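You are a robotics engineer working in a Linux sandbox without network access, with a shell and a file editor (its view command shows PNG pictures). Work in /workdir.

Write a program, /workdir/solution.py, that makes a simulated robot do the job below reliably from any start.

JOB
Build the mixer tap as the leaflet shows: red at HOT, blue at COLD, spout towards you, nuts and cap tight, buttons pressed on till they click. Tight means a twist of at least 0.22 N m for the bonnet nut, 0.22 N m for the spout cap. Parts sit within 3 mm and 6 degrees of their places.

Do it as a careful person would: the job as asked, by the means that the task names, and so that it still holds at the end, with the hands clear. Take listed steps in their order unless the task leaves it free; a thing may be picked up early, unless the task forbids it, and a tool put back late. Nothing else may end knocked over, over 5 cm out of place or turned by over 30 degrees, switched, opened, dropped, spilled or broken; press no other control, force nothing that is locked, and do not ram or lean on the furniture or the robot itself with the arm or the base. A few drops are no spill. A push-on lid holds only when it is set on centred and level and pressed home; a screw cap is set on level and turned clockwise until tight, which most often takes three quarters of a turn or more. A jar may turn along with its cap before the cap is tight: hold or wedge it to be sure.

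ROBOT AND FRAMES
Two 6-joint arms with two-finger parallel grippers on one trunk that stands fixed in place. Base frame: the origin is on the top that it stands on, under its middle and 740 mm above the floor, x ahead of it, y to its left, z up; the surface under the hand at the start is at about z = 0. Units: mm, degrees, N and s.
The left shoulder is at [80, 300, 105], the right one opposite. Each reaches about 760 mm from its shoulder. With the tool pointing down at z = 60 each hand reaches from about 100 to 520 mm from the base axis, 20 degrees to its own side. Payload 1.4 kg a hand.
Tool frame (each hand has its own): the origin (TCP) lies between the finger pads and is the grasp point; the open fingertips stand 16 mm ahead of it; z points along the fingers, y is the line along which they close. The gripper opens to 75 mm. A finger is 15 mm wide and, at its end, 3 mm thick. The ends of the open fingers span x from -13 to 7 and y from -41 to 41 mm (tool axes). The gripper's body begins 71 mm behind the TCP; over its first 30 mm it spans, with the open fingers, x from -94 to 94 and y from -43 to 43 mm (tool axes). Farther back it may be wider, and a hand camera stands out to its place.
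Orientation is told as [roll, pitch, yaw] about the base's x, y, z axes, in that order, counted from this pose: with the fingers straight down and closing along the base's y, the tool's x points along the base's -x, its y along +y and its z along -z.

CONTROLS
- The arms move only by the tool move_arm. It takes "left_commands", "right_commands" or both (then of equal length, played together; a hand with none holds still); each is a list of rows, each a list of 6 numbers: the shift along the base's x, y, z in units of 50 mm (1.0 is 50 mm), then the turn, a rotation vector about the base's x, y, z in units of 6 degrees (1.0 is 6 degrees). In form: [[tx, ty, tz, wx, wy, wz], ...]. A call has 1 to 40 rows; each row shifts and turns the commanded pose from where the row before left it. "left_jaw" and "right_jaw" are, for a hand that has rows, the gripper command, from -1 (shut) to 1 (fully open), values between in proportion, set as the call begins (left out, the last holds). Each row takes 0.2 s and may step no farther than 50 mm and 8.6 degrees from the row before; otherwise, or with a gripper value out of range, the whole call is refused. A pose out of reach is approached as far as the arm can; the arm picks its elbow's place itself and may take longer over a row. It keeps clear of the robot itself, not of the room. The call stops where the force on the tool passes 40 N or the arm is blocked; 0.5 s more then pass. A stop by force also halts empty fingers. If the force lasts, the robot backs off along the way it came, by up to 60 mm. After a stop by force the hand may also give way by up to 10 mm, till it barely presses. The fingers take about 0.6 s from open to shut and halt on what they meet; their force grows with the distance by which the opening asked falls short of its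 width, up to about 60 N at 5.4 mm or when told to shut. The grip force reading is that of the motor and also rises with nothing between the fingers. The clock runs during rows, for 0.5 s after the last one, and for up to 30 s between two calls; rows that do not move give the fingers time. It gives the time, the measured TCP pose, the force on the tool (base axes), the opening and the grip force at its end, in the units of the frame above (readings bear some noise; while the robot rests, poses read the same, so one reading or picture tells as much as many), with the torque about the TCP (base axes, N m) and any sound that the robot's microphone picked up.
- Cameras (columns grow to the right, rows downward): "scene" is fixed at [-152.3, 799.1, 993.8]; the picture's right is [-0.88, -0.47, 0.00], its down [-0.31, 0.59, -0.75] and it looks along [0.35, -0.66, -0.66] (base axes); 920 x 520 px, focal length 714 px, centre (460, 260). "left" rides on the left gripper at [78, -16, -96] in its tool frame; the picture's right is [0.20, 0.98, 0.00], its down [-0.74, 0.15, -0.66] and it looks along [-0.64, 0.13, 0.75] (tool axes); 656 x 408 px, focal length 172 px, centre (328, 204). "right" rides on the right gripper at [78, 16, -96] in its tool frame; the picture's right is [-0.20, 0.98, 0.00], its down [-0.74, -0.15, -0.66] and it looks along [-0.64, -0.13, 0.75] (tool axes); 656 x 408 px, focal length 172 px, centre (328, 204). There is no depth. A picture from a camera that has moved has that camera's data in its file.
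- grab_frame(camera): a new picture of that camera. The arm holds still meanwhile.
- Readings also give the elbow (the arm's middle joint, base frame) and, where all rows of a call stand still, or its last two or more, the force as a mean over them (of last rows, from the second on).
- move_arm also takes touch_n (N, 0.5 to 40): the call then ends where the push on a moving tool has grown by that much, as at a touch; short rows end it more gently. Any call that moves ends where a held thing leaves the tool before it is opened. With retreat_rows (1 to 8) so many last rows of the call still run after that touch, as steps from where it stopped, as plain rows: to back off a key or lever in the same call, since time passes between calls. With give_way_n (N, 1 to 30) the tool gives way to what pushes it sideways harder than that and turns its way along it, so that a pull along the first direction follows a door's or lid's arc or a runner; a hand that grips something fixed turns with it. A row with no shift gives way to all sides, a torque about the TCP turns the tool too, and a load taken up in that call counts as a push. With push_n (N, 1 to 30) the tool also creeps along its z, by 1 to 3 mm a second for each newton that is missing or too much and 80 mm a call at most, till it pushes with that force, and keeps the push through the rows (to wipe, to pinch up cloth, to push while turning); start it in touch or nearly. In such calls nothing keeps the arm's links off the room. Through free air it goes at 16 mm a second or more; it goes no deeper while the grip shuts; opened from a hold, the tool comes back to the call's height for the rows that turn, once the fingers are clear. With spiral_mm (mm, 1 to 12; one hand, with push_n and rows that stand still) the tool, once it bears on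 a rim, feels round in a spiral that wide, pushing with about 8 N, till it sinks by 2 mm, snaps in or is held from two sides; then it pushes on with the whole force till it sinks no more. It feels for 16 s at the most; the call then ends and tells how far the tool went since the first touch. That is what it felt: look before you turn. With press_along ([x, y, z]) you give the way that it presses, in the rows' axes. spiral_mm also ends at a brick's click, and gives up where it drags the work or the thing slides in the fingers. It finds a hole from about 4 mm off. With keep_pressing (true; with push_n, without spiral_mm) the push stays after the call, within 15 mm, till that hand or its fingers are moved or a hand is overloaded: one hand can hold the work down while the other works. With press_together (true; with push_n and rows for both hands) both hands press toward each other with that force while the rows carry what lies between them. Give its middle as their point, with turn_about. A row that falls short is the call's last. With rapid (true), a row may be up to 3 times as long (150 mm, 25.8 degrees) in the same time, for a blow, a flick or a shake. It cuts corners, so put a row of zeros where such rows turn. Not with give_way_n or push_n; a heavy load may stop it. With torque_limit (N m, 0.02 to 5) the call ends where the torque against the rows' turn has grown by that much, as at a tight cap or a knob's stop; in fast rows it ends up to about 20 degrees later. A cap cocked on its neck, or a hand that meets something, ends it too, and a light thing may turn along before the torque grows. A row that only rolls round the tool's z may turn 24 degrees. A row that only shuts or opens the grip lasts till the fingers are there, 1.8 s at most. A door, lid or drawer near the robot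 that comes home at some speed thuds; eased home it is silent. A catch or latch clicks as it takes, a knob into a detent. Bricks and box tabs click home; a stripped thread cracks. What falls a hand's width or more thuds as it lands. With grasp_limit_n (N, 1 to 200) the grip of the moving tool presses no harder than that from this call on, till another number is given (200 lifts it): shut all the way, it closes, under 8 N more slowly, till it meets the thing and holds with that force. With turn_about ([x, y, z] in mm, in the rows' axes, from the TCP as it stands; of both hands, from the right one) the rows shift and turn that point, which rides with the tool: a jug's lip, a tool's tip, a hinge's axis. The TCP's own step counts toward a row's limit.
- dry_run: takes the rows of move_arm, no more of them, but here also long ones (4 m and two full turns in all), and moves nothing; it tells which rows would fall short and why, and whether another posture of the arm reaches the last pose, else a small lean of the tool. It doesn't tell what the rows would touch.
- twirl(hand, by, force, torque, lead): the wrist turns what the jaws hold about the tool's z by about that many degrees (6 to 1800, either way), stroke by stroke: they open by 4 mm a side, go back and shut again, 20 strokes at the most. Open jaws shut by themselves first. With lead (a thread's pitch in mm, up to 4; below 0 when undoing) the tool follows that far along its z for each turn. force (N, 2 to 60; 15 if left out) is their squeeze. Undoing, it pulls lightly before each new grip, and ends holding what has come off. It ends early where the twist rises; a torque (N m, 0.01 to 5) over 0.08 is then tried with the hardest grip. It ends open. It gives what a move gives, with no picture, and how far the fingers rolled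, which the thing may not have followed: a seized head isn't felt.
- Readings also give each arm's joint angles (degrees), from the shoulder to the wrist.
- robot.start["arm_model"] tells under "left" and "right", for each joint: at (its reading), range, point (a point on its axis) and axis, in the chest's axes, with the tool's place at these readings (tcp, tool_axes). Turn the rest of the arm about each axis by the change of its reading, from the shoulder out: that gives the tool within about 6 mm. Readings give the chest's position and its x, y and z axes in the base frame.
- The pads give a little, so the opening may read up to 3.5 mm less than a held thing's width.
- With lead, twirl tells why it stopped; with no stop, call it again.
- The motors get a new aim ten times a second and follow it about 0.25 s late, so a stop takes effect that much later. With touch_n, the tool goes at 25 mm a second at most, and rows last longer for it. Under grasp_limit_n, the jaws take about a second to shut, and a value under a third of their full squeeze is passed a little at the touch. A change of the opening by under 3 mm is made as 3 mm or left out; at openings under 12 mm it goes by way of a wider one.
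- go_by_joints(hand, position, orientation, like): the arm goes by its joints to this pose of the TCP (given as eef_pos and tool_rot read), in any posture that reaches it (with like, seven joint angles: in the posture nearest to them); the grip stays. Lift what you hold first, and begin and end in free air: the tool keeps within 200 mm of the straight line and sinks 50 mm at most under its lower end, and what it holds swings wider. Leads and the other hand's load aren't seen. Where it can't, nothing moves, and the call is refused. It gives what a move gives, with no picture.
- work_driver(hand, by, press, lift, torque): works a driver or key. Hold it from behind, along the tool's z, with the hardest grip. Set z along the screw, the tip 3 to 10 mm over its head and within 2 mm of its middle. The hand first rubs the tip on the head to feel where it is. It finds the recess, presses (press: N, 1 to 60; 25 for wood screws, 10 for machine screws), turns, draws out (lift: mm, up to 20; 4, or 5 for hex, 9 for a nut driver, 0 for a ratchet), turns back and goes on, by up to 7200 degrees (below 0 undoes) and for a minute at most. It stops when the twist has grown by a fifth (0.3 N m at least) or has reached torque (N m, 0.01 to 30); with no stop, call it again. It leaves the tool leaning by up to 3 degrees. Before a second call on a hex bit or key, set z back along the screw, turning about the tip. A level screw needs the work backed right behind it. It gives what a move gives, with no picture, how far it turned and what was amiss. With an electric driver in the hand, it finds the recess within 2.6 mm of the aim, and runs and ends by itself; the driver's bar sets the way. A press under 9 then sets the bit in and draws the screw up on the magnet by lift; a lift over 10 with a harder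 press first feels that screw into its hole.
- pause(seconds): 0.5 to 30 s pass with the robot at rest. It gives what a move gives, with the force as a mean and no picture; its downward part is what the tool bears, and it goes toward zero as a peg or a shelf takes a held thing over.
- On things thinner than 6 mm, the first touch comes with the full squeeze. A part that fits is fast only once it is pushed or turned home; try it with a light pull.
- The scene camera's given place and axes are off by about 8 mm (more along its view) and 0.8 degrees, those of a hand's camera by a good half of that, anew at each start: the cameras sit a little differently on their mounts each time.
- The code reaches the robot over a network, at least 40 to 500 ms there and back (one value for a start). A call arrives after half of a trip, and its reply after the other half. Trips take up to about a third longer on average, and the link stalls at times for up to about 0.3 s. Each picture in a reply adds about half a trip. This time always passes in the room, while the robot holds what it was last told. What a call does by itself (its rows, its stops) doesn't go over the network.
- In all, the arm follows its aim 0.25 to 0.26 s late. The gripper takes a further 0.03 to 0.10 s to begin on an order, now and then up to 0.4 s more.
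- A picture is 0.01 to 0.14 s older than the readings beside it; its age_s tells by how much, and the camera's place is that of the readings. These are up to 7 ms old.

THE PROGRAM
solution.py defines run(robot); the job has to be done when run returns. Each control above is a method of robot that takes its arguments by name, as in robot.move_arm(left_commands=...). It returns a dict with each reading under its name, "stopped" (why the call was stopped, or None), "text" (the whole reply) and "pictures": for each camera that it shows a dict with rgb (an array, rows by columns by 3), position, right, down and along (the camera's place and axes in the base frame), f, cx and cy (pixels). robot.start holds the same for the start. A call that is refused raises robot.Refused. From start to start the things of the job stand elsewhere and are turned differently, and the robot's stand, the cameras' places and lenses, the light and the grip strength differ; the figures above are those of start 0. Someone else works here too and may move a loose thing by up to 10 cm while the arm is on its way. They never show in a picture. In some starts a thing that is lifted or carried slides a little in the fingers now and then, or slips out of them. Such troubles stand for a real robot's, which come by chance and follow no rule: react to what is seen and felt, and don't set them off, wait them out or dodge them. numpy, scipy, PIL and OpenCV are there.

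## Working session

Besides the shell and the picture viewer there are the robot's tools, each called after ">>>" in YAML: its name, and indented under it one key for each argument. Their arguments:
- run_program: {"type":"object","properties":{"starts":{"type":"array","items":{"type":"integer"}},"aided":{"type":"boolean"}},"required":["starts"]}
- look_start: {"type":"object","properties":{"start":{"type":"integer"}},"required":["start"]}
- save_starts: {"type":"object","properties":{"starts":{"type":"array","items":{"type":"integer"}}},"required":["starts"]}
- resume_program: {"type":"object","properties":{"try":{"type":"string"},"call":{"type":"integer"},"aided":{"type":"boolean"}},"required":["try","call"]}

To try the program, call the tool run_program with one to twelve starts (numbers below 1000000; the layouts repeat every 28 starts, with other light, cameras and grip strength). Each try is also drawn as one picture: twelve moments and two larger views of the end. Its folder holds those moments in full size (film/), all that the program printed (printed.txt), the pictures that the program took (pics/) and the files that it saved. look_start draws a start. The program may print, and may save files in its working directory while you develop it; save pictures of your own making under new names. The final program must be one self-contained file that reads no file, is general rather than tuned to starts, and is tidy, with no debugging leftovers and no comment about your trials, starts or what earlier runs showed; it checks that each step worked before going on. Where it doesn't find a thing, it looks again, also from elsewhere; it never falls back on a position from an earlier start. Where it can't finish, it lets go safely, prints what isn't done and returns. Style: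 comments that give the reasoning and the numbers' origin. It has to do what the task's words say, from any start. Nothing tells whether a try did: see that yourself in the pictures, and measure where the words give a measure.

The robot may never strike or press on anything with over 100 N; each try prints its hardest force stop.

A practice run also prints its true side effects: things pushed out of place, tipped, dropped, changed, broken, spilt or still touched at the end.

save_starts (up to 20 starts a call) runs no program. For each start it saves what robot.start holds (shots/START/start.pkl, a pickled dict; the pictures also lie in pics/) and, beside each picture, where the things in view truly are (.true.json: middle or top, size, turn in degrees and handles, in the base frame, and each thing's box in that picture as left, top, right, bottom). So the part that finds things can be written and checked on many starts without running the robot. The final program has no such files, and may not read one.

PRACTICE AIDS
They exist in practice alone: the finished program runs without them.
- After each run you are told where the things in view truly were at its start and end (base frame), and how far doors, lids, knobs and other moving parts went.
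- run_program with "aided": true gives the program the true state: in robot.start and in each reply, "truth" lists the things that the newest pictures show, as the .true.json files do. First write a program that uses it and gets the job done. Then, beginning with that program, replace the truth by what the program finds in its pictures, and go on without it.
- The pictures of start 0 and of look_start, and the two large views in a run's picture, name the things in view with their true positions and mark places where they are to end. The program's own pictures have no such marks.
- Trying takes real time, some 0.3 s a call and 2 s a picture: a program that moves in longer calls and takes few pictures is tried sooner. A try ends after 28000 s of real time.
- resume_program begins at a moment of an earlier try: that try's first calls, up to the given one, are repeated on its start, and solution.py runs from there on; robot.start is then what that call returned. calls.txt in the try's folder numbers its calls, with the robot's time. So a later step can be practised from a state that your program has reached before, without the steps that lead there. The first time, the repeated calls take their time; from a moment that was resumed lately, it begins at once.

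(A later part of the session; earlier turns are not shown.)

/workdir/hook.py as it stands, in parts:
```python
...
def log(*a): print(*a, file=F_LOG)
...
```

```bash
cd /workdir && sed -e "s/right joints allow a turn about the tool's z of: \[[^]]*\]//g" -e "s/left joints allow a turn about the tool's z of: \[[^]]*\]//g" runs/009_start3/log.txt | awk '/== deck cover/{f=1} /== bell cover 100/{f=0} f' | cut -c1-260 | head -230
```

```text
== deck cover 0.0 real 128s
  PLAN right deck cover [277.8  24.1  -0.4] [18.8  0.   5.5 90.4]
  131 r take/travel 19 {'right_jaw': 1.0} tcp [-40.6 212.   41.7] F [ 0.2 -1.2  0.6] w 75.0 g 0.1 
  LOOK 33 mount/take deck cover sup 0.88 at [-41.2 212.6  -0.3] tilt [0. 0.] hd 95.5 {'diverter': 0.41, 'spout': 0.4}
  133 r take/settle 3  tcp [-41.  212.6  40. ] F [ 0.4 -0.6  0. ] w 75.0 g 0.0 
  135 r mount/take 4  tcp [-40.4 213.2  22. ] F [-0.3  0.   1.2] w 75.0 g 0.1 
  LOOK 34 mount/take deck cover sup 0.87 at [-41.2 212.7  -0.3] tilt [0. 0.] hd 95.5 
  137 r take/settle 3  tcp [-40.7 212.9  20.1] F [-0.5  0.4 -0.1] w 75.0 g 0.0 
  138 r take/settle 3  tcp [-40.8 212.9  20. ] F [-0.3 -1.  -0.2] w 75.0 g 0.1 
  140 r take/settle 3  tcp [-41.  213.3  19.7] F [ 1.2 -0.3  0.1] w 75.0 g 0.1 
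  142 r mount/take 5 {'grasp_limit_n': 40, 'right_jaw': -1.0} tcp [-41.1 212.9  18.9] F [-1.2 -1.1  0.6] w 57.7 g 40.3 
  144 r mount/take 4  tcp [-40.7 213.   29.9] F [ 0.1 -0.5 -2.6] w 57.7 g 40.0 foot [-41.  212.9   9.9] 
  LOOK 35 mount/take deck cover sup 0.88 at [-40.6 213.4   9.4] tilt [-0.3  0.3] hd 95.4 inhand [-0.5  0.  20. ] 
  149 r mount/travel 19  tcp [ -0.    0.6 136. ] F [ 1.   0.3 -2.1] w 57.7 g 39.8 foot [ -0.1   1.  116. ] 
  LOOK 36 mount/align deck cover sup 0.8 at [ -0.3   1.2 116.5] tilt [ 0.2 -0.3] hd 180.0 inhand [-0.5  0.  20. ] 
  150 r align/settle 3  tcp [  0.9   0.6 132.6] F [-0.1  0.9 -1. ] w 57.7 g 39.6 foot [  0.9   1.1 112.7] 
  152 r align/settle 3  tcp [ -0.1  -0.2 131.5] F [-1.  -1.1 -1.9] w 57.7 g 39.4 foot [ -0.3   0.1 111.6] 
  LOOK 37 mount/align deck cover sup 0.8 at [  1.8   0.9 111.7] tilt [ 0.3 -0.1] hd -179.4 inhand [-0.5  0.1 20. ] 
  154 r align/settle 3  tcp [  0.3   0.5 131.2] F [ 0.4 -0.5 -2.3] w 57.7 g 39.5 foot [  0.2   0.9 111.2] 
  155 r align/settle 3  tcp [  0.4  -0.7 131.4] F [-0.2  0.2 -2.1] w 57.7 g 39.5 foot [  0.3  -0.3 111.3] 
  LOOK 38 mount/align deck cover sup 0.81 at [  1.4   0.4 111.5] tilt [ 0.2 -0.2] hd -179.5 inhand [-0.5  0.  20. ] 
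  157 r align/settle 3  tcp [  0.6  -0.1 131.6] F [ 0.3  0.8 -1.3] w 57.7 g 39.5 foot [  0.4   0.4 111.6] 
  158 r align/settle 3  tcp [ -0.3  -0.6 132.6] F [-0.9  0.1 -2.7] w 57.7 g 40.3 foot [ -0.5  -0.2 112.6] 
  LOOK 39 mount/align deck cover sup 0.8 at [  1.1   0.1 112.9] tilt [ 0.3 -0.1] hd -179.5 inhand [-0.5  0.  20. ] 
  160 r align/settle 3  tcp [  0.1   0.2 132.6] F [-0.7 -1.  -2.7] w 57.7 g 39.7 foot [ -0.    0.6 112.6] 
  161 r align/settle 3  tcp [  0.5  -0.  132.5] F [ 0.   0.6 -1.4] w 57.7 g 40.0 foot [  0.4   0.4 112.5] 
  LOOK 40 mount/align deck cover sup 0.8 at [  1.7   0.3 112.7] tilt [ 0.1 -0.2] hd -179.5 inhand [-0.5  0.  20. ] 
  163 r align/settle 3  tcp [  0.1  -0.1 132.7] F [ 1.1 -0.3 -2.2] w 57.7 g 39.7 foot [ -0.1   0.3 112.6] 
  165 r align/settle 3  tcp [ -0.    0.4 132.7] F [-0.7 -0.4 -0.9] w 57.7 g 39.7 foot [ -0.2   0.8 112.6] 
  167 r mount/mount 7 {'touch_n': 8} tcp [ -0.8  -0.6 123.1] F [ 0.   1.2 -0.9] w 57.7 g 40.0 foot [ -1.   -0.2 103.1] 
  LOOK 41 mount/mount deck cover sup 0.8 at [  0.7  -0.  103.4] tilt [ 0.3 -0.1] hd -179.7 inhand [-0.6  0.  20. ] {'cold cartridge': 0.42}
  170 r mount/mount 8 {'touch_n': 10} tcp [-1.2 -0.7 98.7] F [-0.4  0.5 -0.9] w 57.7 g 40.0 foot [-1.5 -0.3 78.7] 
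  LOOK 42 mount/align deck cover sup 0.78 at [ 0.3  0.1 78.8] tilt [0.5 0. ] hd -179.7 inhand [-0.6  0.1 20. ] {'cold cartridge': 0.3, 'tap knob': 0.39, 'diverter': 0.16}
  172 r align/settle 3  tcp [-1.2 -0.5 98.6] F [-2.6  0.1 -0.3] w 57.7 g 40.0 foot [-1.4 -0.1 78.5] 
  173 r align/settle 3  tcp [-1.5 -0.5 97.6] F [-1.   1.  -0.8] w 57.7 g 39.5 foot [-1.7 -0.1 77.6] 
  LOOK 43 mount/align deck cover sup 0.76 at [ 0.3  0.1 77.5] tilt [0.5 0. ] hd -179.7 inhand [-0.6  0.1 20.1] {'cold cartridge': 0.3, 'tap knob': 0.42, 'diverter': 0.21}
  176 r mount/mount 7 {'touch_n': 8} tcp [-1.5 -0.4 87.6] F [-0.1  1.1 -0.8] w 57.7 g 39.7 foot [-1.8  0.  67.5] 
  LOOK 44 mount/mount deck cover sup 0.75 at [ 0.2  0.2 67.7] tilt [ 0.4 -0.1] hd -179.8 inhand [-0.6  0.1 20.1] {'cold cartridge': 0.06, 'tap knob': 0.34}
  179 r mount/mount 10 {'touch_n': 12} tcp [-2.1 -0.9 54.2] F [-1.3  1.1  0.2] w 57.7 g 39.8 foot [-2.5 -0.4 34.2]  stopped in row 10 (right hand): the force on the tool changed by as much as was asked; the commanded pose now lies on the row's line, as far alo
  LOOK 45 mount/mount deck cover sup 0.66 at [-0.1 -0.2 34.3] tilt [ 0.5 -0.2] hd -179.8 inhand [-0.6  0.1 20.1] 
  181 r mount/let_go 4 {'right_jaw': 0.81} tcp [-1.7 -0.7 54.4] F [0.9 0.  0.7] w 67.8 g 0.1 
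  183 r mount/withdraw 5  tcp [-2.1 -1.6 75.5] F [ 0.4  0.4 -1.3] w 67.8 g 0.0 
  LOOK 46 mount/mount deck cover sup 0.9 at [ 0.2  0.4 35.4] tilt [-1.   0.3] hd -179.6 
== valve seat 100.0 real 181s
  PLAN right valve seat [171.6 -44.3  -0. ] [ 7.9  0.  60.  45. ]
  187 r take/travel 17 {'right_jaw': 0.09} tcp [-147.5  146.7   34.1] F [-0.1  0.7  0.8] w 41.2 g 0.0 
  LOOK 47 mount/take valve seat sup 0.84 at [-147.8  145.    -0. ] tilt [0. 0.] hd -0.0 {'base plate': 0.32, 'tap knob': 0.0}
  189 r take/settle 3  tcp [-147.5  145.4   33.7] F [1.4 0.7 0.1] w 41.2 g 0.0 
  191 r mount/take 4  tcp [-147.5  145.2   22.8] F [ 0.4 -1.   1. ] w 41.2 g 0.0 
  LOOK 48 mount/take valve seat sup 0.82 at [-147.8  145.    -0. ] tilt [0. 0.] hd -0.0 
  193 r take/settle 3  tcp [-147.7  145.8   21.4] F [0.4 0.6 0.9] w 41.2 g 0.2 
  194 r take/settle 3  tcp [-146.7  145.    20.6] F [-1.  -1.1 -0.5] w 41.2 g 0.1 
  195 r take/settle 3  tcp [-147.7  144.9   20.6] F [-0.7  1.4 -0.2] w 41.2 g 0.1 
  198 r mount/take 5 {'grasp_limit_n': 40, 'right_jaw': -1.0} tcp [-148.1  144.5   20.3] F [0.9 0.  0.3] w 17.6 g 37.2 
  200 r mount/take 4  tcp [-147.2  143.1   35.3] F [ 0.1  0.3 -0.6] w 17.6 g 37.2 foot [-147.2  143.1   14.7] 
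  LOOK 49 mount/take valve seat sup 0.71 at [-146.3  143.2   14.9] tilt [0.4 0.4] hd -0.2 inhand [-0.2 -0.3 20.4] {'base plate': 0.36, 'hot cartridge': 0.19}
  203 r mount/travel 13  tcp [  0.6 100.9 102.8] F [0.1 0.2 0.6] w 17.6 g 36.8 foot [  1.  100.9  82.4] 
  LOOK 50 mount/align valve seat sup 0.76 at [ 2.3 98.8 82.9] tilt [0.4 0.3] hd -15.6 inhand [ 0.  -0.3 20.1] {'tap knob': 0.22}
  205 r align/settle 3  tcp [ -1.2 100.4  95.4] F [1.  0.8 1.1] w 17.6 g 36.9 foot [ -0.8 100.3  75.2] 
  206 r align/settle 3  tcp [ -0.7 100.   97.4] F [-0.6 -0.5 -0.3] w 17.6 g 37.3 foot [-0.3 99.8 77.2] 
  LOOK 51 mount/align valve seat sup 0.7 at [  0.9 100.1  77.5] tilt [-0.  -0.1] hd -15.2 inhand [ 0.1 -0.3 20. ] {'tap knob': 0.32}
  208 r align/settle 3  tcp [ -0.4 100.9  97.4] F [-0.8 -0.1  0. ] w 17.6 g 37.0 foot [ -0.  100.7  77.4] 
  210 r align/settle 3  tcp [ -0.9 100.   96.9] F [0.  0.3 0.3] w 17.6 g 36.7 foot [-0.6 99.8 76.9] 
  LOOK 52 mount/align valve seat sup 0.76 at [ 0.  99.4 76.8] tilt [ 0.1 -0.1] hd -15.2 inhand [ 0.2 -0.3 19.9] {'tap knob': 0.21}
  212 r align/settle 3  tcp [ -0.2 101.4  97.7] F [-2.4 -1.6 -0.4] w 17.6 g 36.9 foot [  0.  101.2  77.9] 
  213 r align/settle 3  tcp [-0.2 99.8 97.1] F [0.9 0.9 0.8] w 17.6 g 37.4 foot [-0.  99.6 77.2] 
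  LOOK 53 mount/align valve seat sup 0.76 at [ 0.6 99.6 77.4] tilt [ 0.1 -0.2] hd -15.1 inhand [ 0.3 -0.3 19.7] {'tap knob': 0.39}
  215 r align/settle 3  tcp [ -0.9 100.5  97.1] F [-0.1 -0.6 -1.2] w 17.6 g 37.4 foot [ -0.8 100.1  77.3] 
  216 r align/settle 3  tcp [ -0.2 100.   97.1] F [-0.5 -0.7 -0.7] w 17.6 g 37.0 foot [-0.1 99.7 77.3] 
  LOOK 54 mount/align valve seat sup 0.76 at [ 0.7 99.8 77.7] tilt [ 0.1 -0.2] hd -15.1 inhand [ 0.4 -0.3 19.6] {'tap knob': 0.41}
  218 r align/settle 3  tcp [ -0.1 101.3  97.6] F [-0.1 -0.6  0.1] w 17.6 g 37.1 foot [ -0.  100.9  77.9] 
  220 r align/settle 3  tcp [-0.3 99.9 96.7] F [0.4 0.5 0.4] w 17.6 g 37.5 foot [-0.3 99.5 77. ] 
  221 r mount/mount 6 {'touch_n': 8} tcp [-0.8 99.6 90.5] F [-0.6  0.9  0.1] w 17.6 g 37.3 foot [-0.8 99.2 70.9] 
  LOOK 55 mount/mount valve seat sup 0.64 at [-0.  99.1 71.2] tilt [ 0.1 -0.3] hd -15.1 inhand [ 0.4 -0.3 19.6] {'tap knob': 0.36}
  224 r mount/let_go 4 {'right_jaw': -0.23} tcp [-0.7 99.5 90.1] F [0.8 1.6 2.4] w 28.6 g 0.5 
  225 r mount/withdraw 3  tcp [-0.2 98.6 98.1] F [-0.6 -0.3 -2. ] w 28.6 g 0.0 
  LOOK 56 mount/mount valve seat sup None at [  0. 100.  36.] tilt [0. 0.] hd -15.1 {'tap knob': 0.31}
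== valve seat -100.0 real 216s
  PLAN right valve seat [ 243.7 -107.5   -0.1] [10.9  0.  75.   0. ]
  229 r take/travel 12 {'right_jaw': -0.07} tcp [-75.5  80.8  33.3] F [-0.1  0.2  0.7] w 34.7 g 0.1 
  LOOK 57 mount/take valve seat sup 0.89 at [-76.1  81.3  -0. ] tilt [0. 0.] hd -0.0 
  230 r take/settle 3  tcp [-76.   80.3  33.8] F [-1.3 -0.5 -0.1] w 34.7 g 0.0 
  232 r mount/take 4  tcp [-75.9  81.5  21.6] F [ 0.4 -0.6  0. ] w 34.7 g 0.0 
  LOOK 58 mount/take valve seat sup 0.91 at [-76.2  81.3  -0. ] tilt [0. 0.] hd -0.0 
  234 r take/settle 3  tcp [-75.6  81.6  20.6] F [0.8 0.4 0.8] w 34.7 g 0.1 
  236 r take/settle 3  tcp [-76.5  80.7  20.3] F [ 1.5  1.1 -0.5] w 34.7 g 0.1 
  237 r take/settle 3  tcp [-76.4  81.   20.2] F [ 0.4 -0.5  0. ] w 34.7 g 0.2 
  239 r mount/take 5 {'grasp_limit_n': 40, 'right_jaw': -1.0} tcp [-76.4  81.9  20.1] F [-0.3  0.1 -0.9] w 17.4 g 33.8 
  241 r mount/take 4  tcp [-76.2  81.6  34. ] F [ 0.4  0.  -0.3] w 17.4 g 34.2 foot [-76.1  81.9  13.8] 
  LOOK 59 mount/take valve seat sup 0.64 at [-74.6  81.7  13.7] tilt [0.2 0.1] hd 0.2 inhand [ 0.2 -0.3 20.1] 
  245 r mount/travel 17  tcp [  -0.3 -100.2  102. ] F [1.  0.5 0.8] w 17.4 g 34.3 foot [  -0.3 -100.5   81.9] 
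  LOOK 60 mount/align valve seat sup 0.91 at [   0.  -100.3   82.1] tilt [0.1 0.3] hd -74.5 inhand [ 0.4 -0.3 20. ] {'tap knob': 0.27}
  247 r align/settle 3  tcp [  0.2 -99.4  96.5] F [0.5 0.1 0.3] w 17.4 g 34.4 foot [  0.  -99.6  76.5] 
  249 r align/settle 3  tcp [  0.3 -99.4  97.8] F [-1.3 -0.3 -0.2] w 17.4 g 34.9 foot [  0.1 -99.7  77.8] 
  LOOK 61 mount/align valve seat sup 0.94 at [  0.4 -99.7  78. ] tilt [0.1 0.1] hd -74.9 inhand [ 0.5 -0.2 19.9] {'tap knob': 0.36}
  250 r align/settle 3  tcp [  0.5 -99.2  96.7] F [ 1.4  0.  -0.5] w 17.4 g 34.2 foot [  0.2 -99.4  76.8] 
  252 r align/settle 3  tcp [ -0.8 -99.5  96.7] F [1.3 0.6 0.3] w 17.4 g 33.9 foot [ -1.1 -99.7  76.8] 
  LOOK 62 mount/align valve seat sup 0.94 at [ -1.5 -99.8  76.8] tilt [ 0.3 -0. ] hd -75.0 inhand [ 0.6 -0.2 19.9] {'tap knob': 0.41}
  254 r align/settle 3  tcp [  0.5 -98.6  97.2] F [-0.4 -0.6 -0.7] w 17.4 g 34.4 foot [  0.2 -98.8  77.3] 
  255 r align/settle 3  tcp [  0.7 -99.5  97.5] F [ 1.1 -0.3 -0.3] w 17.4 g 34.4 foot [  0.4 -99.7  77.5] 
  LOOK 63 mount/align valve seat sup 0.94 at [  0.3 -99.7  77.8] tilt [ 0.  -0.1] hd -75.2 inhand [ 0.6 -0.2 19.8] {'tap knob': 0.36}
  257 r align/settle 3  tcp [  0.8 -99.5  97.2] F [1.5 0.  1. ] w 17.4 g 34.8 foot [  0.5 -99.7  77.3] 
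  258 r align/settle 3  tcp [  0.4 -99.8  97.1] F [ 1.3  0.4 -0.2] w 17.4 g 34.6 foot [   0.  -100.    77.2] 
  LOOK 64 mount/align valve seat sup 0.97 at [  0.2 -99.8  77.4] tilt [-0.1 -0.1] hd -75.2 inhand [ 0.7 -0.2 19.8] {'tap knob': 0.4}
  261 r mount/mount 6 {'touch_n': 8} tcp [  0.6 -99.5  90.2] F [ 0.6 -0.9  0.9] w 17.4 g 34.5 foot [  0.2 -99.8  70.5] 
  LOOK 65 mount/mount valve seat sup 0.88 at [  0.2 -99.8  71.2] tilt [-0.2 -0.1] hd -75.2 inhand [ 0.7 -0.2 19.8] {'tap knob': 0.36}
  263 r mount/let_go 4 {'right_jaw': -0.23} tcp [  0.6 -98.8  90.8] F [-0.3 -0.3 -0.5] w 29.4 g 0.0 
  264 r mount/withdraw 3  tcp [  0.1 -98.5  98.4] F [ 0.8 -0.3 -0.7] w 29.4 g 0.0 
  LOOK 66 mount/mount valve seat sup None at [  -0. -100.   36.] tilt [0. 0.] hd -75.2 {'tap knob': 0.34}
== hot cartridge 100.0 real 248s
  PLAN right hot cartridge [207.  229.4   5.9] [24.7 30.  75.  45. ]
  271 r take/travel 25 {'right_jaw': -0.15} tcp [-111.5  413.1   94.1] F [ 1.1 -0.5 -0.3] w 32.2 g 0.0 
  LOOK 67 mount/take hot cartridge sup 0.63 at [-110.7  418.4    6. ] tilt [0. 0.] hd -0.0 
  273 r take/settle 3  tcp [-110.8  414.5  100. ] F [-0.6 -1.6  0.5] w 32.2 g 0.0 
  275 r take/settle 3  tcp [-113.4  412.1   94.7] F [ 0.7 -0.1 -0.2] w 32.2 g 0.1 
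  276 r take/settle 3  tcp [-111.7  412.1   95.4] F [-0.9 -1.7 -1.7] w 32.2 g 0.1 
  278 r mount/take 6  tcp [-112.4  412.2   56.7] F [2.  3.  0.9] w 32.2 g 0.0 
  LOOK 68 mount/take hot cartridge sup 0.68 at [-110.7  418.4    6. ] tilt [0. 0.] hd -0.0 
  280 r take/settle 3  tcp [-112.8  412.3   56.3] F [ 0.8  2.1 -0.3] w 32.2 g 0.0 
  281 r take/settle 3  tcp [-111.1  413.8   59.1] F [-1.1  1.  -0.7] w 32.2 g 0.1 
  282 r take/settle 3  tcp [-112.8  413.3   56.3] F [0.1 1.7 1.7] w 32.2 g 0.0 
  285 r mount/take 5 {'grasp_limit_n': 40, 'right_jaw': -1.0} tcp [-113.3  413.4   55.8] F [-0.3 -1.3  0.3] w 9.0 g 37.5 
  287 r mount/take 4  tcp [-113.1  414.2   69.9] F [ 0.1 -0.3 -1.6] w 9.0 g 36.8 foot [-111.5  419.8   19.7] 
  LOOK 69 mount/take hot cartridge sup 0.89 at [-109.3  420.1   20.7] tilt [0.3 0.1] hd 0.1 inhand [18.6 -0.2 45.9] 
  292 r mount/travel 19  tcp [ -6.3  93.1 132.1] F [-0.1  0.4  1. ] w 9.0 g 37.0 foot [-0.7 97.9 83.2] 
  LOOK 70 mount/align hot cartridge sup 0.89 at [ 1.1 97.3 83.9] tilt [-0.3 -0.3] hd -30.5 inhand [18.5 -0.3 46. ] 
  294 r align/settle 3  tcp [ -6.5  94.  126.3] F [0.9 0.5 0.7] w 9.0 g 37.4 foot [-0.8 98.7 77.2] 
  295 r align/settle 3  tcp [ -6.7  95.6 125.8] F [-0.6 -0.9 -0.1] w 9.0 g 37.1 foot [ -1.5 100.6  76.7] 
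  LOOK 71 mount/align hot cartridge sup 0.85 at [ -0.8 100.1  76.1] tilt [ 0.2 -0.3] hd -29.8 inhand [18.5 -0.3 46. ] {'bell cover': 0.36}
  297 r align/settle 3  tcp [ -5.3  95.9 126.5] F [-1.2 -1.3 -0.5] w 9.0 g 36.9 foot [  0.3 100.6  77.5] 
  298 r align/settle 3  tcp [ -5.4  96.1 126.6] F [ 0.2 -0.1  0. ] w 9.0 g 37.5 foot [  0.2 100.8  77.6] 
  LOOK 72 mount/align hot cartridge sup 0.89 at [  0.7 100.8  77.3] tilt [-0.1 -0.2] hd -29.8 inhand [18.4 -0.3 46. ] {'bell cover': 0.35}
  300 r align/settle 3  tcp [ -4.4  96.2 127. ] F [-0.9 -0.2 -1.4] w 9.0 g 36.8 foot [  1.4 100.7  78. ] 
  302 r align/settle 3  tcp [ -6.7  95.3 125.4] F [ 0.2  0.8 -0.6] w 9.0 g 36.9 foot [-1.3 99.9 76.3] 
  LOOK 73 mount/align hot cartridge sup 0.8 at [-0.7 99.6 75.7] tilt [0.  0.2] hd -30.1 inhand [18.4 -0.3 46. ] 
  303 r align/settle 3  tcp [ -5.6  95.3 126.1] F [-1.8 -0.1 -0.5] w 9.0 g 36.8 foot [-0.1 99.9 77. ] 
  LOOK 74 mount/align hot cartridge sup 0.85 at [  0.1 100.6  76.8] tilt [-0.  -0.1] hd -30.0 inhand [18.4 -0.4 46. ] {'bell cover': 0.45}
  305 r align/settle 3  tcp [ -5.7  95.5 126.6] F [0.2 0.2 0.2] w 9.0 g 37.2 foot [ -0.1 100.1  77.5] 
  306 r align/settle 3  tcp [ -5.5  95.6 125.9] F [-0.3  0.2 -0.1] w 9.0 g 37.1 foot [ -0.1 100.4  76.9] 
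  309 r mount/mount 7 {'touch_n': 8} tcp [ -5.5  95.4 117.3] F [-0.1  0.2 -0.4] w 9.0 g 36.8 foot [  0.  100.3  68.3] 
  LOOK 75 mount/mount hot cartridge sup 0.74 at [  0.6 100.1  67.9] tilt [ 0.  -0.3] hd -30.1 inhand [18.4 -0.3 46. ] {'bell cover': 0.26}
  311 r mount/mount 8 {'touch_n': 12} tcp [-4.5 95.6 97.5] F [-2.7 -1.2  0.5] w 9.0 g 37.2 foot [  1.2 100.7  48.5]  stopped in row 8 (right hand): the force on the tool changed by as much as was asked; the commanded pose now lies on the row's line, as far alo
  LOOK 76 mount/mount hot cartridge sup 0.53 at [  1.9 100.6  48.1] tilt [-0.1 -0.5] hd -30.2 inhand [18.4 -0.4 46. ] {'bell cover': 0.22}
  314 r mount/let_go 4 {'right_jaw': -0.47} tcp [-3.9 96.2 97. ] F [-0.8 -0.8 -0.6] w 19.9 g 0.1 
  316 r mount/withdraw 6  tcp [ -4.6  96.2 135.7] F [ 0.6  0.6 -1.4] w 19.9 g 0.1 
  LOOK 77 mount/mount hot cartridge sup 0.63 at [  0.9 100.2  47.8] tilt [-0.3 -0.6] hd -30.2 
== cold cartridge -100.0 real 291s
  PLAN right cold cartridge [306.1 220.    6. ] [27.2 35.  60.   0. ]
  321 r take/travel 18 {'right_jaw': -0.15} tcp [-13.5 401.8  96.1] F [0.8 1.1 0.4] w 31.9 g 0.0 
  LOOK 78 mount/take cold cartridge sup 0.68 at [-11.6 408.4   6. ] tilt [0. 0.] hd 0.0 
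  323 r take/settle 3  tcp [-14.6 401.   93.1] F [ 0.4  0.9 -0.2] w 31.9 g 0.1 
  324 r take/settle 3  tcp [-12.8 404.9 100.3] F [-1.7 -1.2 -1.7] w 31.9 g 0.0 
  326 r take/settle 3  tcp [-14.8 401.9  94.6] F [1.4 2.6 0.9] w 31.9 g 0.0 
  328 r mount/take 6  tcp [-15.4 401.9  55.1] F [1.7 2.7 0.3] w 31.9 g 0.0 
  LOOK 79 mount/take cold cartridge sup 0.56 at [-11.6 408.4   6. ] tilt [0. 0.] hd 0.0 
  330 r take/settle 3  tcp [-15.2 402.4  55.6] F [0.9 1.9 0.3] w 31.9 g 0.0 
  331 r take/settle 3  tcp [-15.2 402.9  55.7] F [0.7 2.1 0.4] w 31.9 g 0.0 
  332 r take/settle 3  tcp [-14.9 402.7  56.3] F [1.8 3.1 0. ] w 31.9 g 0.1 
  335 r mount/take 5 {'grasp_limit_n': 40, 'right_jaw': -1.0} tcp [-14.4 404.4  59.1] F [0.4 1.9 1.1] w 8.7 g 36.2 
  336 r mount/take 4  tcp [-14.3 405.7  76.5] F [0.9 2.3 1.1] w 8.7 g 35.5 foot [-10.7 412.   26.3] 
  LOOK 80 mount/take cold cartridge sup 0.75 at [-10.5 409.7  25.3] tilt [-0.2 -1.2] hd 0.2 inhand [25.7 -0.3 45.3] 
  343 r mount/travel 26  tcp [ -5.6 -98.9 136. ] F [-0.4 -0.1  0.3] w 8.7 g 35.8 foot [ -0.9 -99.5  84.1] 
  LOOK 81 mount/align cold cartridge sup 0.74 at [   1.  -100.4   84.1] tilt [-0.1  0.1] hd -60.4 inhand [25.7 -0.4 45.5] {'bell cover': 0.42, 'tap knob': 0.43}
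  345 r align/settle 3  tcp [ -5.3 -99.6 130.1] F [1.5 0.9 0.7] w 8.7 g 36.4 foot [  -0.3 -100.2   78. ] 
  346 r align/settle 3  tcp [ -5.3 -99.6 130. ] F [1.3 0.2 0.9] w 8.7 g 35.9 foot [  -0.4 -100.2   77.9] 
  LOOK 82 mount/align cold cartridge sup 0.7 at [  -0.6 -100.2   77.2] tilt [0.6 0. ] hd -60.1 inhand [25.7 -0.4 45.7] {'tap knob': 0.4}
  LOOK 83 mount/align cold cartridge sup 0.7 at [  -0.5 -100.2   77. ] tilt [ 1. -0.] hd -60.1 inhand [25.8 -0.4 45.9] {'tap knob': 0.39}
  LOOK 84 mount/align cold cartridge sup 0.68 at [  -0.4 -100.2   76.8] tilt [ 1.3 -0. ] hd -60.1 inhand [25.8 -0.4 46. ] {'tap knob': 0.38}
  349 r align/settle 3  tcp [ -6.5 -99.  130.4] F [ 1.3 -0.1  1.3] w 8.7 g 36.1 foot [ -0.3 -99.7  78. ] 
  350 r align/settle 3  tcp [ -6.3 -99.7 129.2] F [-0.6 -0.1 -1.9] w 8.7 g 36.1 foot [   0.1 -100.3   76.9] 
  LOOK 85 mount/align cold cartridge sup 0.78 at [ -0.4 -99.2  76.4] tilt [ 0.1 -0.2] hd -59.7 inhand [25.8 -0.5 46.1] {'tap knob': 0.36}
  352 r align/settle 3  tcp [ -6.5 -99.  129.7] F [ 0.3  0.  -0.6] w 8.7 g 35.9 foot [ -0.1 -99.7  77.3] 
  353 r align/settle 3  tcp [ -7.  -99.4 129.7] F [0.8 0.  0.7] w 8.7 g 36.1 foot [  -0.5 -100.1   77.3] 
  355 r mount/mount 7 {'touch_n': 8} tcp [ -6.2 -99.  120.8] F [-0.1 -0.5 -0.2] w 8.7 g 35.7 foot [  0.6 -99.7  68.5] 
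  LOOK 86 mount/mount cold cartridge sup 0.57 at [  0.8 -99.7  68. ] tilt [-0.1  0. ] hd -59.9 inhand [25.8 -0.5 46.2] {'bell cover': 0.32, 'tap knob': 0.32}
  358 r mount/mount 8 {'touch_n': 12} tcp [  -5.5 -100.   100.7] F [-2.4  0.6  2.8] w 8.7 g 36.2 foot [   2.1 -100.8   48.3]  stopped in row 8 (right hand): the force on the tool changed by as much as was asked; the commanded pose now lies on the row's line, a
  LOOK 87 mount/mount cold cartridge sup 0.39 at [   2.1 -100.1   48. ] tilt [-0.8  0.1] hd -59.9 inhand [25.8 -0.5 46.2] {'cold cartridge': 0.39, 'tap knob': 0.3}
  360 r mount/let_go 4 {'right_jaw': -0.47} tcp [ -4.3 -99.  101. ] F [-0.3  0.4 -0.4] w 19.9 g 0.0 
  362 r mount/withdraw 6  tcp [ -3.9 -98.8 134.9] F [ 0.3  0.4 -1. ] w 19.9 g 0.0 
  LOOK 88 mount/mount cold cartridge sup 0.71 at [   1.9 -100.1   47.4] tilt [-0.9  0.1] hd -59.9 {'tap knob': 0.44}
== bonnet nut 100.0 real 328s
  PLAN right bonnet nut [ 447.5 -141.9    0.2] [10.2  0.  75.  45. ]
  367 r take/travel 18 {'right_jaw': 0.6} tcp [127.8  47.6  40.2] F [-1.9 -1.7  0.4] w 59.9 g 0.1 
  LOOK 89 mount/take bonnet nut sup 0.89 at [127.5  45.6   0.2] tilt [0. 0.] hd 0.0 {'diverter': 0.19}
  369 r take/settle 3  tcp [127.3  45.4  40.4] F [0.  0.3 0.6] w 59.9 g 0.0 
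  371 r mount/take 5  tcp [126.1  45.7  19.4] F [ 0.8 -0.2  0.6] w 59.9 g 0.0 
  LOOK 90 mount/take bonnet nut sup 0.79 at [127.4  45.6   0.2] tilt [0. 0.] hd 0.0 {'diverter': 0.28}
  373 r take/settle 3  tcp [127.5  46.   19.3] F [0. 1. 1.] w 59.9 g 0.1 
  375 r mount/take 5 {'grasp_limit_n': 40, 'right_jaw': -1.0} tcp [127.8  45.4  19. ] F [2.2 2.  6. ] w 37.5 g 37.8 
  377 r mount/take 4  tcp [126.1  44.2  30.9] F [-0.1 -0.1 -2.4] w 37.5 g 37.7 foot [125.9  43.8  11.8] 
  LOOK 91 mount/take bonnet nut sup 0.74 at [127.   42.9  11.6] tilt [0.8 1.5] hd 0.1 inhand [ 1.3 -0.2 18.5] {'base plate': 0.04, 'diverter': 0.33}
  380 r mount/travel 12  tcp [  0.8  99.6 138.4] F [1.6 2.  0.2] w 37.5 g 38.1 foot [  0.2  98.8 119.8] 
  LOOK 92 mount/align bonnet nut sup 0.76 at [  1.4  97.2 120.3] tilt [ 0.3 -0. ] hd -29.6 inhand [ 1.5 -0.2 18.3] {'hot cartridge': 0.36}
  382 r align/settle 3  tcp [  1.1  99.4 134. ] F [ 1.3  0.5 -0.2] w 37.5 g 38.2 foot [  0.5  98.5 115.6] 
  383 r align/settle 3  tcp [  1.1 100.4 133.1] F [ 0.7  0.2 -1. ] w 37.5 g 37.7 foot [  0.5  99.5 114.7] 
  LOOK 93 mount/align bonnet nut sup 0.74 at [  1.4  98.9 115.3] tilt [0.1 0.1] hd -30.1 inhand [ 1.6 -0.2 18.1] {'hot cartridge': 0.42}
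  385 r align/settle 3  tcp [  1.4 100.3 133.1] F [-0.6 -0.7 -0.2] w 37.5 g 37.7 foot [  0.7  99.3 115. ] 
  387 r align/settle 3  tcp [  1.1 100.7 133.3] F [-0.7 -0.5 -1.8] w 37.5 g 37.5 foot [  0.4  99.7 115.2] 
  LOOK 94 mount/align bonnet nut sup 0.73 at [  1.2  99.4 115.4] tilt [0.1 0.1] hd -30.0 inhand [ 1.6 -0.2 18.1] 
  388 r align/settle 3  tcp [  0.7 101.2 133.8] F [1.2 0.4 0.2] w 37.5 g 37.6 foot [ -0.  100.2 115.7] 
  390 r align/settle 3  tcp [  1.  101.9 132.8] F [2.  0.1 0.7] w 37.5 g 37.1 foot [  0.3 100.9 114.7] 
  LOOK 95 mount/align bonnet nut sup 0.71 at [  1.  100.7 115.1] tilt [-0.  0.] hd -29.8 inhand [ 1.7 -0.2 18. ] 
  392 r align/settle 3  tcp [ -0.5 101.3 131.4] F [-1.2 -0.6 -1.6] w 37.5 g 37.7 foot [ -1.3 100.3 113.4] 
  393 r align/settle 3  tcp [  0.1 101.1 132.8] F [-0.3 -0.5 -0.6] w 37.5 g 38.1 foot [ -0.6 100.1 114.8] 
  LOOK 96 mount/align bonnet nut sup 0.77 at [  0.2 100.3 114.7] tilt [-0.1 -0.1] hd -29.8 inhand [ 1.7 -0.2 17.9] {'diverter': 0.44}
  396 r mount/mount 7 {'touch_n': 8} tcp [  1.2 102.5 123.5] F [0.5 1.5 0.1] w 37.5 g 37.8 foot [  0.5 101.6 105.5] 
  LOOK 97 mount/mount bonnet nut sup 0.84 at [  1.  101.  105.9] tilt [-0.1 -0.1] hd -29.8 inhand [ 1.8 -0.2 17.8] 
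  398 r mount/mount 8 {'touch_n': 10} tcp [  0.4 101.8  93.9] F [ 0.8  0.3 -0.4] w 37.5 g 38.2 foot [ -0.5 100.8  76.1] 
  LOOK 98 mount/align bonnet nut sup 0.8 at [  0.6 100.4  76. ] tilt [ 0.  -0.1] hd -29.7 inhand [ 1.8 -0.2 17.8] {'tap knob': 0.4}
  400 r align/settle 3  tcp [  0.3 101.9  94. ] F [-1.2 -0.7 -1.6] w 37.5 g 37.8 foot [ -0.5 100.8  76.2] 
  402 r align/settle 3  tcp [  1.1 101.1  94.4] F [ 1.7  2.6 -0.4] w 37.5 g 37.6 foot [  0.3 100.   76.5] 
  LOOK 99 mount/align bonnet nut sup 0.75 at [ 0.8 99.9 76.4] tilt [ 0.  -0.1] hd -30.2 inhand [ 1.9 -0.2 17.8] {'tap knob': 0.42}
  404 r align/settle 3  tcp [  1.2 101.4  94.1] F [ 1.8  1.1 -0.8] w 37.5 g 37.7 foot [  0.3 100.3  76.3] 
  405 r align/settle 3  tcp [  0.6 101.8  94.5] F [-0.7 -0.6 -2.4] w 37.5 g 37.9 foot [ -0.3 100.7  76.6] 
  LOOK 100 mount/align bonnet nut sup 0.75 at [  0.8 100.   77. ] tilt [-0.   0.1] hd -30.2 inhand [ 1.9 -0.2 17.7] {'tap knob': 0.43}
  407 r align/settle 3  tcp [  0.4 101.4  94.4] F [ 1.8  0.9 -0.2] w 37.5 g 37.9 foot [ -0.4 100.3  76.6] 
  408 r align/settle 3  tcp [  1.3 101.8  96.6] F [-0.9 -1.5 -1.5] w 37.5 g 37.8 foot [  0.5 100.7  78.8] 
  LOOK 101 mount/align bonnet nut sup 0.71 at [  1.3 100.4  79.4] tilt [-0.1 -0.1] hd -30.2 inhand [ 1.9 -0.2 17.7] {'hot cartridge': 0.08}
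  410 r align/settle 3  tcp [  0.8 101.4  93.5] F [ 0.7  0.4 -1.1] w 37.5 g 37.7 foot [ -0.  100.3  75.7] 
  411 r align/settle 3  tcp [  1.7 100.5  95.3] F [-0.7 -0.8 -1.4] w 37.5 g 37.5 foot [ 0.9 99.4 77.5] 
  LOOK 102 mount/align bonnet nut sup 0.75 at [ 0.8 99.7 77.7] tilt [-0.1 -0.1] hd -29.8 inhand [ 1.9 -0.2 17.7] 
  413 r align/settle 3  tcp [  1.  100.9  94.9] F [ 1.1  0.6 -0.7] w 37.5 g 37.9 foot [ 0.2 99.8 77.1] 
  415 r align/settle 3  tcp [  0.1 101.3  94.9] F [ 0.   1.  -0.9] w 37.5 g 37.9 foot [ -0.7 100.2  77.1] 
  417 r mount/mount 7 {'touch_n': 8} tcp [ -0.3 100.9  88. ] F [-0.9  0.   2.6] w 37.5 g 37.6 foot [-1.2 99.7 70.2] 
  LOOK 103 mount/mount bonnet nut sup 0.78 at [-0.7 99.3 71.1] tilt [0.4 0.1] hd -29.9 inhand [ 2.  -0.2 17.7] {'tap knob': 0.27}
  419 r mount/mount 4  tcp [  0.4 100.5  94.2] F [-0.9  0.3 -1.8] w 37.5 g 38.2 foot [-0.5 99.3 76.5] 
  LOOK 104 mount/align bonnet nut sup 0.8 at [ 0.2 99.6 75.9] tilt [ 0.3 -0. ] hd -29.9 inhand [ 2.  -0.2 17.7] {'tap knob': 0.43}
  421 r align/settle 3  tcp [  0.3 101.7  94.3] F [-0.2  0.9 -1.6] w 37.5 g 37.9 foot [ -0.6 100.6  76.6] 
  422 r align/settle 3  tcp [  0.9 101.9  95.8] F [-0.2 -0.7 -0.3] w 37.5 g 37.9 foot [  0.1 100.8  78. ] 
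  LOOK 105 mount/align bonnet nut sup 0.75 at [  1.2 100.1  78.3] tilt [-0.2 -0.1] hd -29.9 inhand [ 2.  -0.2 17.7] {'hot cartridge': 0.29}
```

View /workdir/runs/009_start3/film.png

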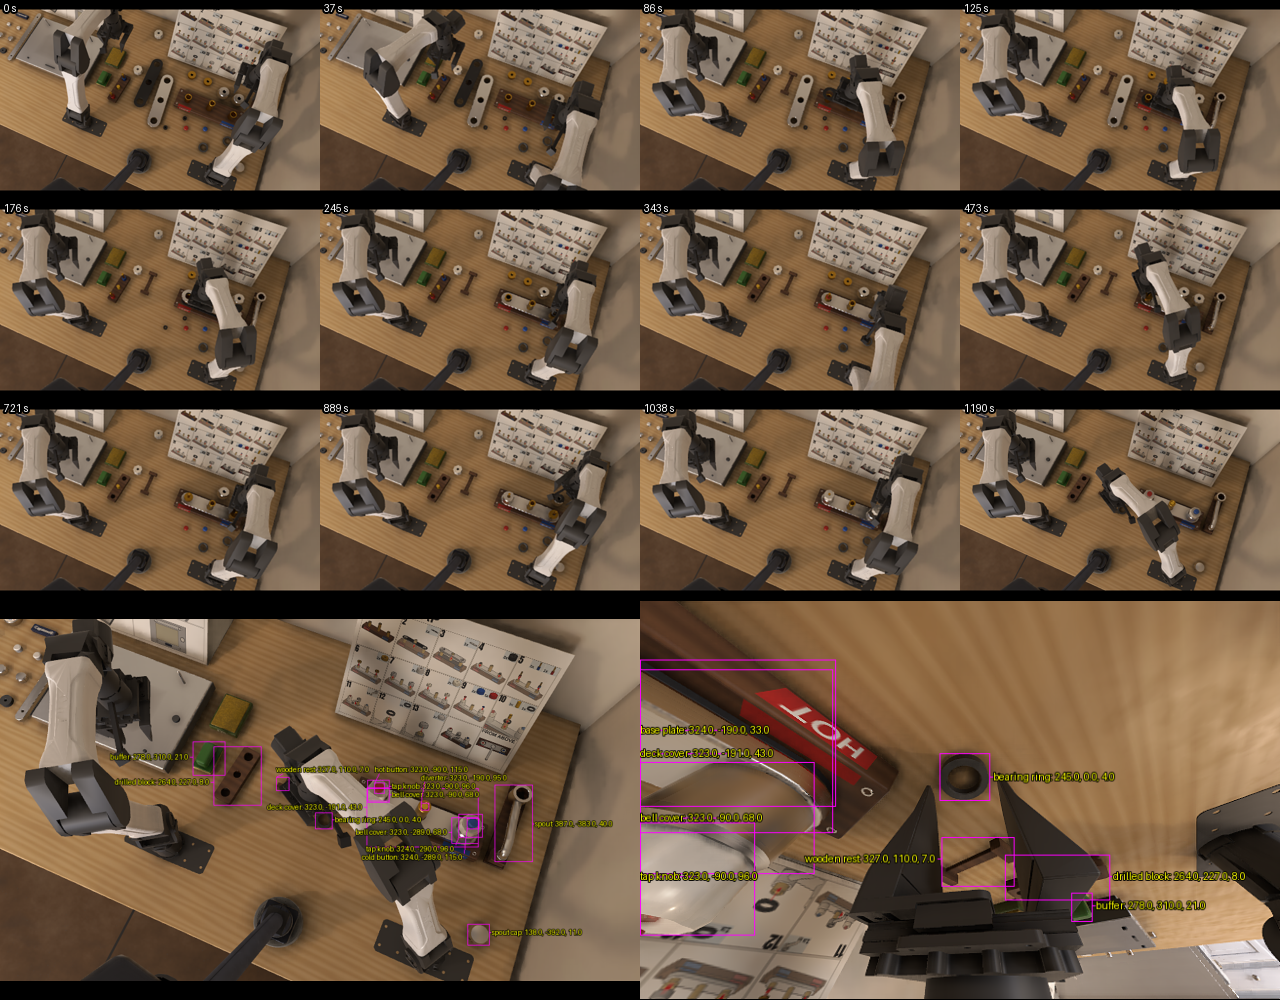

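```bash
cd /workdir && cat > lg.sh <<'E'
#!/bin/bash
# lg.sh run_dir from to [width]
sed -e "s/\(right\|left\) joints allow a turn about the tool's z of: \[[^]]*\]//g" -e "s/; the commanded pose now lies.*//" -e "s/ {'[a-z ]*': 0\.[0-9].*}$//" runs/$1/log.txt | awk -v a="$2" -v b="$3" 'f&&index($0,"== "b)==1{exit} index($0,"== "a)==1{f=1} f' | cut -c1-${4:-200}
E
chmod +x lg.sh; ./lg.sh 009_start3 "bonnet nut 100" "bell cover 100" 520 | grep -v "align/settle" | grep -v "mount/align" | awk 'NR>14' | head -70
```

```text
  398 r mount/mount 8 {'touch_n': 10} tcp [  0.4 101.8  93.9] F [ 0.8  0.3 -0.4] w 37.5 g 38.2 foot [ -0.5 100.8  76.1] 
  417 r mount/mount 7 {'touch_n': 8} tcp [ -0.3 100.9  88. ] F [-0.9  0.   2.6] w 37.5 g 37.6 foot [-1.2 99.7 70.2] 
  LOOK 103 mount/mount bonnet nut sup 0.78 at [-0.7 99.3 71.1] tilt [0.4 0.1] hd -29.9 inhand [ 2.  -0.2 17.7]
  419 r mount/mount 4  tcp [  0.4 100.5  94.2] F [-0.9  0.3 -1.8] w 37.5 g 38.2 foot [-0.5 99.3 76.5] 
  437 r mount/mount 7 {'touch_n': 8} tcp [  0.5 100.5  92.5] F [-2.4 -1.1 -1.3] w 37.5 g 37.6 foot [-0.4 99.4 74.8]  stopped in row 5 (right hand): the force on the tool changed by as much as was asked
  LOOK 109 mount/mount bonnet nut sup 0.67 at [ 0.5 98.7 75.3] tilt [-0. -0.] hd -30.1 inhand [ 2.1 -0.2 17.6] 
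  438 r mount/mount 3  tcp [  0.8 101.3  94.3] F [-0.8 -1.2 -1.5] w 37.5 g 37.5 foot [ -0.1 100.2  76.6] 
  444 r mount/mount 7 {'touch_n': 8} tcp [  1.4 100.6  92.9] F [-1.2 -0.7  0. ] w 37.5 g 37.1 foot [ 0.4 99.4 75.2]  stopped in row 5 (right hand): the force on the tool changed by as much as was asked
  LOOK 112 mount/mount bonnet nut sup 0.73 at [ 1.3 99.5 75.2] tilt [0.2 0.1] hd -30.1 inhand [ 2.1 -0.2 17.6]
  446 r mount/mount 3  tcp [  1.8 100.3  94.9] F [-1.1 -1.6 -0.9] w 37.5 g 37.2 foot [ 0.8 99.1 77.3] 
  464 r mount/mount 7 {'touch_n': 8} tcp [ -1.1 101.3  88. ] F [1.8 0.1 2.8] w 37.5 g 36.9 foot [ -2.  100.1  70.4] 
  LOOK 118 mount/mount bonnet nut sup 0.8 at [-0.7 99.2 71.4] tilt [0.1 0.2] hd -29.9 inhand [ 2.2 -0.2 17.5]
  466 r mount/mount 4  tcp [  0.3 100.8  94.4] F [-0.1 -1.  -2.3] w 37.2 g 36.9 foot [-0.6 99.7 76.8] 
  482 r mount/mount 7 {'touch_n': 8} tcp [  0.7 100.8  91.7] F [-0.8 -1.1 -1.2] w 37.2 g 36.1 foot [-0.3 99.6 74.1]  stopped in row 5 (right hand): the force on the tool changed by as much as was asked
  LOOK 124 mount/mount bonnet nut sup 0.54 at [ 0.1 99.9 74.3] tilt [0.3 0. ] hd -30.0 inhand [ 2.3 -0.2 17.5] 
  484 r mount/mount 3  tcp [  0.3 102.2  95. ] F [ 0.8  0.7 -1.2] w 37.2 g 36.5 foot [ -0.6 101.   77.4] 
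  502 r mount/mount 7 {'touch_n': 8} tcp [ 1.1 99.4 92.2] F [-2.1 -0.6 -0.2] w 37.2 g 36.9 foot [ 0.2 98.3 74.5]  stopped in row 5 (right hand): the force on the tool changed by as much as was asked
  LOOK 130 mount/mount bonnet nut sup 0.79 at [ 0.9 98.  75.3] tilt [ 0.3 -0. ] hd -29.9 inhand [ 2.4 -0.2 17.6] 
  504 r mount/mount 3  tcp [  0.5 101.   94.9] F [-0.6 -0.9 -1.9] w 37.2 g 36.3 foot [-0.4 99.9 77.3] 
  505 r mount/mount 6 {'touch_n': 12} tcp [  0.3 100.4  92.5] F [-1.2 -0.3  0. ] w 37.2 g 37.0 foot [-0.5 99.3 74.9]  stopped in row 4 (right hand): the force on the tool changed by as much as was asked
  LOOK 131 mount/mount bonnet nut sup 0.65 at [ 1.1 98.8 74.9] tilt [-0.1 -0.3] hd -30.1 inhand [ 2.4 -0.2 17.6]
  563 r mount/mount 0 {'hand': 'right', 'by': 720, 'force': 25, 'torque': 0.35, 'lead': 1.5} tcp [  0.1 101.6  81.8] F [1.4 1.  0.5] w 57.4 g 0.0 fingers rolled: 720.0 strokes: 6
  617 r mount/mount 0 {'hand': 'right', 'by': 720, 'force': 25, 'torque': 0.35, 'lead': 1.5} tcp [ -0.9 101.2  72.4] F [-0.1 -1.  -0.1] w 56.6 g 0.1 fingers rolled: 494.0 strokes: 6 stopped: the twist at the wrist rose to the torque asked for
  619 r mount/withdraw 5  tcp [ -1.2 100.   93.3] F [-0.4  0.7 -0.6] w 56.6 g 0.1 
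  LOOK 132 mount/mount bonnet nut sup 0.81 at [ 0.3 98.9 66. ] tilt [0.  1.5] hd 12.1
== bonnet nut -100.0 real 581s
  PLAN right bonnet nut [450.1 -61.9   0.3] [10.3  0.  90.   0. ]
  623 r take/travel 13 {'right_jaw': 0.6} tcp [133.  126.6  41.2] F [ 0.3  1.1 -0.1] w 59.6 g 0.0 
  LOOK 133 mount/take bonnet nut sup 0.79 at [130.5 125.6   0.3] tilt [0. 0.] hd 0.0
  624 r take/settle 3  tcp [131.8 126.5  40.7] F [1.2 0.1 0.3] w 59.6 g 0.1 
  626 r take/settle 3  tcp [130.  124.6  38.6] F [-3.  -1.7 -1.1] w 59.6 g 0.1 
  628 r mount/take 4  tcp [130.2 125.1  19.6] F [-0.5 -0.6  0.1] w 59.6 g 0.0 
  LOOK 134 mount/take bonnet nut sup 0.73 at [130.5 125.6   0.3] tilt [0. 0.] hd 0.0
  629 r take/settle 3  tcp [131.1 126.   20. ] F [-1.4 -1.6  0. ] w 59.6 g 0.0 
  631 r take/settle 3  tcp [131.5 125.3  18.9] F [-1.9 -2.3 -0.7] w 59.6 g 0.1 
  632 r take/settle 3  tcp [129.9 124.5  17.4] F [1.7 1.3 1. ] w 59.6 g 0.1 
  634 r mount/take 5 {'grasp_limit_n': 40, 'right_jaw': -1.0} tcp [130.1 125.8  18.1] F [-1.   0.5  0.7] w 37.8 g 37.7 
  636 r mount/take 4  tcp [129.8 125.2  29.5] F [-0.4  0.1 -1.9] w 37.8 g 37.8 foot [129.8 126.4  12.4] 
  LOOK 135 mount/take bonnet nut sup 0.76 at [133.  125.9  13.9] tilt [0. 1.] hd 0.2 inhand [-1.  -0.2 16.6]
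  641 r mount/travel 20  tcp [ -0.9 -99.3 137.4] F [ 0.5 -0.2  0.1] w 37.8 g 38.4 foot [  0.4 -99.5 120.8] 
  654 r mount/mount 7 {'touch_n': 8} tcp [ -0.7 -99.9 122.4] F [ 1.6  0.9 -0.6] w 37.8 g 38.0 foot [   0.2 -100.   106.2] 
  LOOK 141 mount/mount bonnet nut sup 0.77 at [  0.3 -99.8 106.5] tilt [0.1 0.1] hd -90.1 inhand [-0.6 -0.1 16.2]
  657 r mount/mount 8 {'touch_n': 10} tcp [  -1.  -100.6   94.1] F [ 0.4  0.5 -0.4] w 37.8 g 37.7 foot [   0.  -100.7   77.9] 
  669 r mount/mount 7 {'touch_n': 8} tcp [ -2.2 -99.9  87. ] F [-0.1  1.   3.7] w 37.8 g 37.7 foot [ -1.3 -99.9  70.9]  stopped in row 7 (right hand): the force on the tool changed by as much as was asked
  LOOK 146 mount/mount bonnet nut sup 0.75 at [ -1.1 -99.6  71.3] tilt [ 0.1 -0.1] hd -90.0 inhand [-0.5 -0.1 16.1]
  672 r mount/mount 4  tcp [  -1.  -100.5   91.8] F [ 0.6  0.2 -0.9] w 37.8 g 37.2 foot [  -0.1 -100.5   75.6] 
  681 r mount/mount 7 {'touch_n': 8} tcp [ -1.5 -98.8  87.2] F [-0.3 -0.8  1.5] w 37.8 g 37.2 foot [ -0.6 -98.9  71.1]  stopped in row 7 (right hand): the force on the tool changed by as much as was asked
  LOOK 150 mount/mount bonnet nut sup 0.77 at [ -1.1 -99.5  71.6] tilt [ 0.2 -0. ] hd -90.0 inhand [-0.4 -0.1 16.1]
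  683 r mount/mount 4  tcp [  -1.3 -100.    91.4] F [-0.2  0.2 -1.3] w 37.8 g 37.3 foot [  -0.5 -100.1   75.3] 
  688 r mount/mount 7 {'touch_n': 8} tcp [   0.2 -100.    90.9] F [-1.2 -0.2 -0.5] w 37.8 g 37.4 foot [   1.  -100.    74.9]  stopped in row 4 (right hand): the force on the tool changed by as much as was asked
  LOOK 153 mount/mount bonnet nut sup 0.78 at [  0.9 -99.9  75.4] tilt [ 0.1 -0.1] hd -90.0 inhand [-0.3 -0.1 16.1]
  690 r mount/mount 3  tcp [  0.  -99.7  92.8] F [-0.6 -0.1 -2.2] w 37.8 g 37.1 foot [  0.9 -99.7  76.7] 
  699 r mount/mount 7 {'touch_n': 8} tcp [ -1.8 -99.1  87.3] F [0.  0.  2.8] w 37.8 g 37.1 foot [ -0.8 -99.2  71.2]  stopped in row 7 (right hand): the force on the tool changed by as much as was asked
  LOOK 157 mount/mount bonnet nut sup 0.73 at [ -1.  -99.5  71.8] tilt [-0.2  0. ] hd -90.0 inhand [-0.2 -0.1 16.1]
  701 r mount/mount 4  tcp [  -2.7 -100.2   91.5] F [ 0.5 -1.4 -2.5] w 37.8 g 37.0 foot [  -1.9 -100.3   75.5] 
  713 r mount/mount 7 {'touch_n': 8} tcp [ -1.5 -97.7  90.9] F [-2.3 -0.7 -0.3] w 37.5 g 36.9 foot [ -0.7 -97.8  74.8]  stopped in row 5 (right hand): the force on the tool changed by as much as was asked
  LOOK 162 mount/mount bonnet nut sup 0.65 at [ -0.4 -97.9  75.3] tilt [0.1 0. ] hd -89.9 inhand [-0.1 -0.1 16.1]
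  714 r mount/mount 3  tcp [ -0.8 -99.1  92.9] F [-0.8 -0.3 -1.9] w 37.5 g 36.6 foot [  0.1 -99.1  76.9] 
  723 r mount/mount 7 {'touch_n': 8} tcp [  -0.6 -101.8   91.2] F [-2.3  0.5 -0.1] w 37.5 g 36.6 foot [   0.4 -101.8   75.2]  stopped in row 4 (right hand): the force on the tool changed by as much as was asked
  LOOK 166 mount/mount bonnet nut sup 0.65 at [   0.2 -101.1   75.5] tilt [-0.2 -0.2] hd -89.8 inhand [-0.1 -0.1 16.1]
  725 r mount/mount 3  tcp [  -0.6 -100.4   93. ] F [ 0.6  0.3 -0.1] w 37.5 g 36.5 foot [   0.4 -100.5   77. ] 
  726 r mount/mount 5 {'touch_n': 12} tcp [  -0.7 -100.    90.1] F [-0.6  0.8 -2. ] w 37.5 g 35.6 foot [   0.3 -100.1   74. ]  stopped in row 3 (right hand): the force on the tool changed by as much as was asked
  LOOK 167 mount/mount bonnet nut sup 0.63 at [   0.4 -100.7   74.4] tilt [-0.4  0.1] hd -90.4 inhand [-0.1 -0.1 16.1]
  783 r mount/mount 0 {'hand': 'right', 'by': 720, 'force': 25, 'torque': 0.35, 'lead': 1.5} tcp [  0.3 -99.2  81. ] F [ 0.2 -0.7 -0.3] w 57.4 g 0.1 fingers rolled: 720.0 strokes: 6
  840 r mount/mount 0 {'hand': 'right', 'by': 720, 'force': 25, 'torque': 0.35, 'lead': 1.5} tcp [ -0.6 -97.8  71.4] F [ 0.4  0.5 -0.3] w 57.7 g 0.1 fingers rolled: 529.0 strokes: 6 stopped: the twist at the wrist rose to the torque asked for
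  842 r mount/withdraw 5  tcp [ -0.1 -98.   96.3] F [-0.2  0.3 -1.4] w 57.7 g 0.1 
  LOOK 168 mount/mount bonnet nut sup 0.8 at [   0.4 -100.3   65. ] tilt [-0.   1.7] hd -7.3
```

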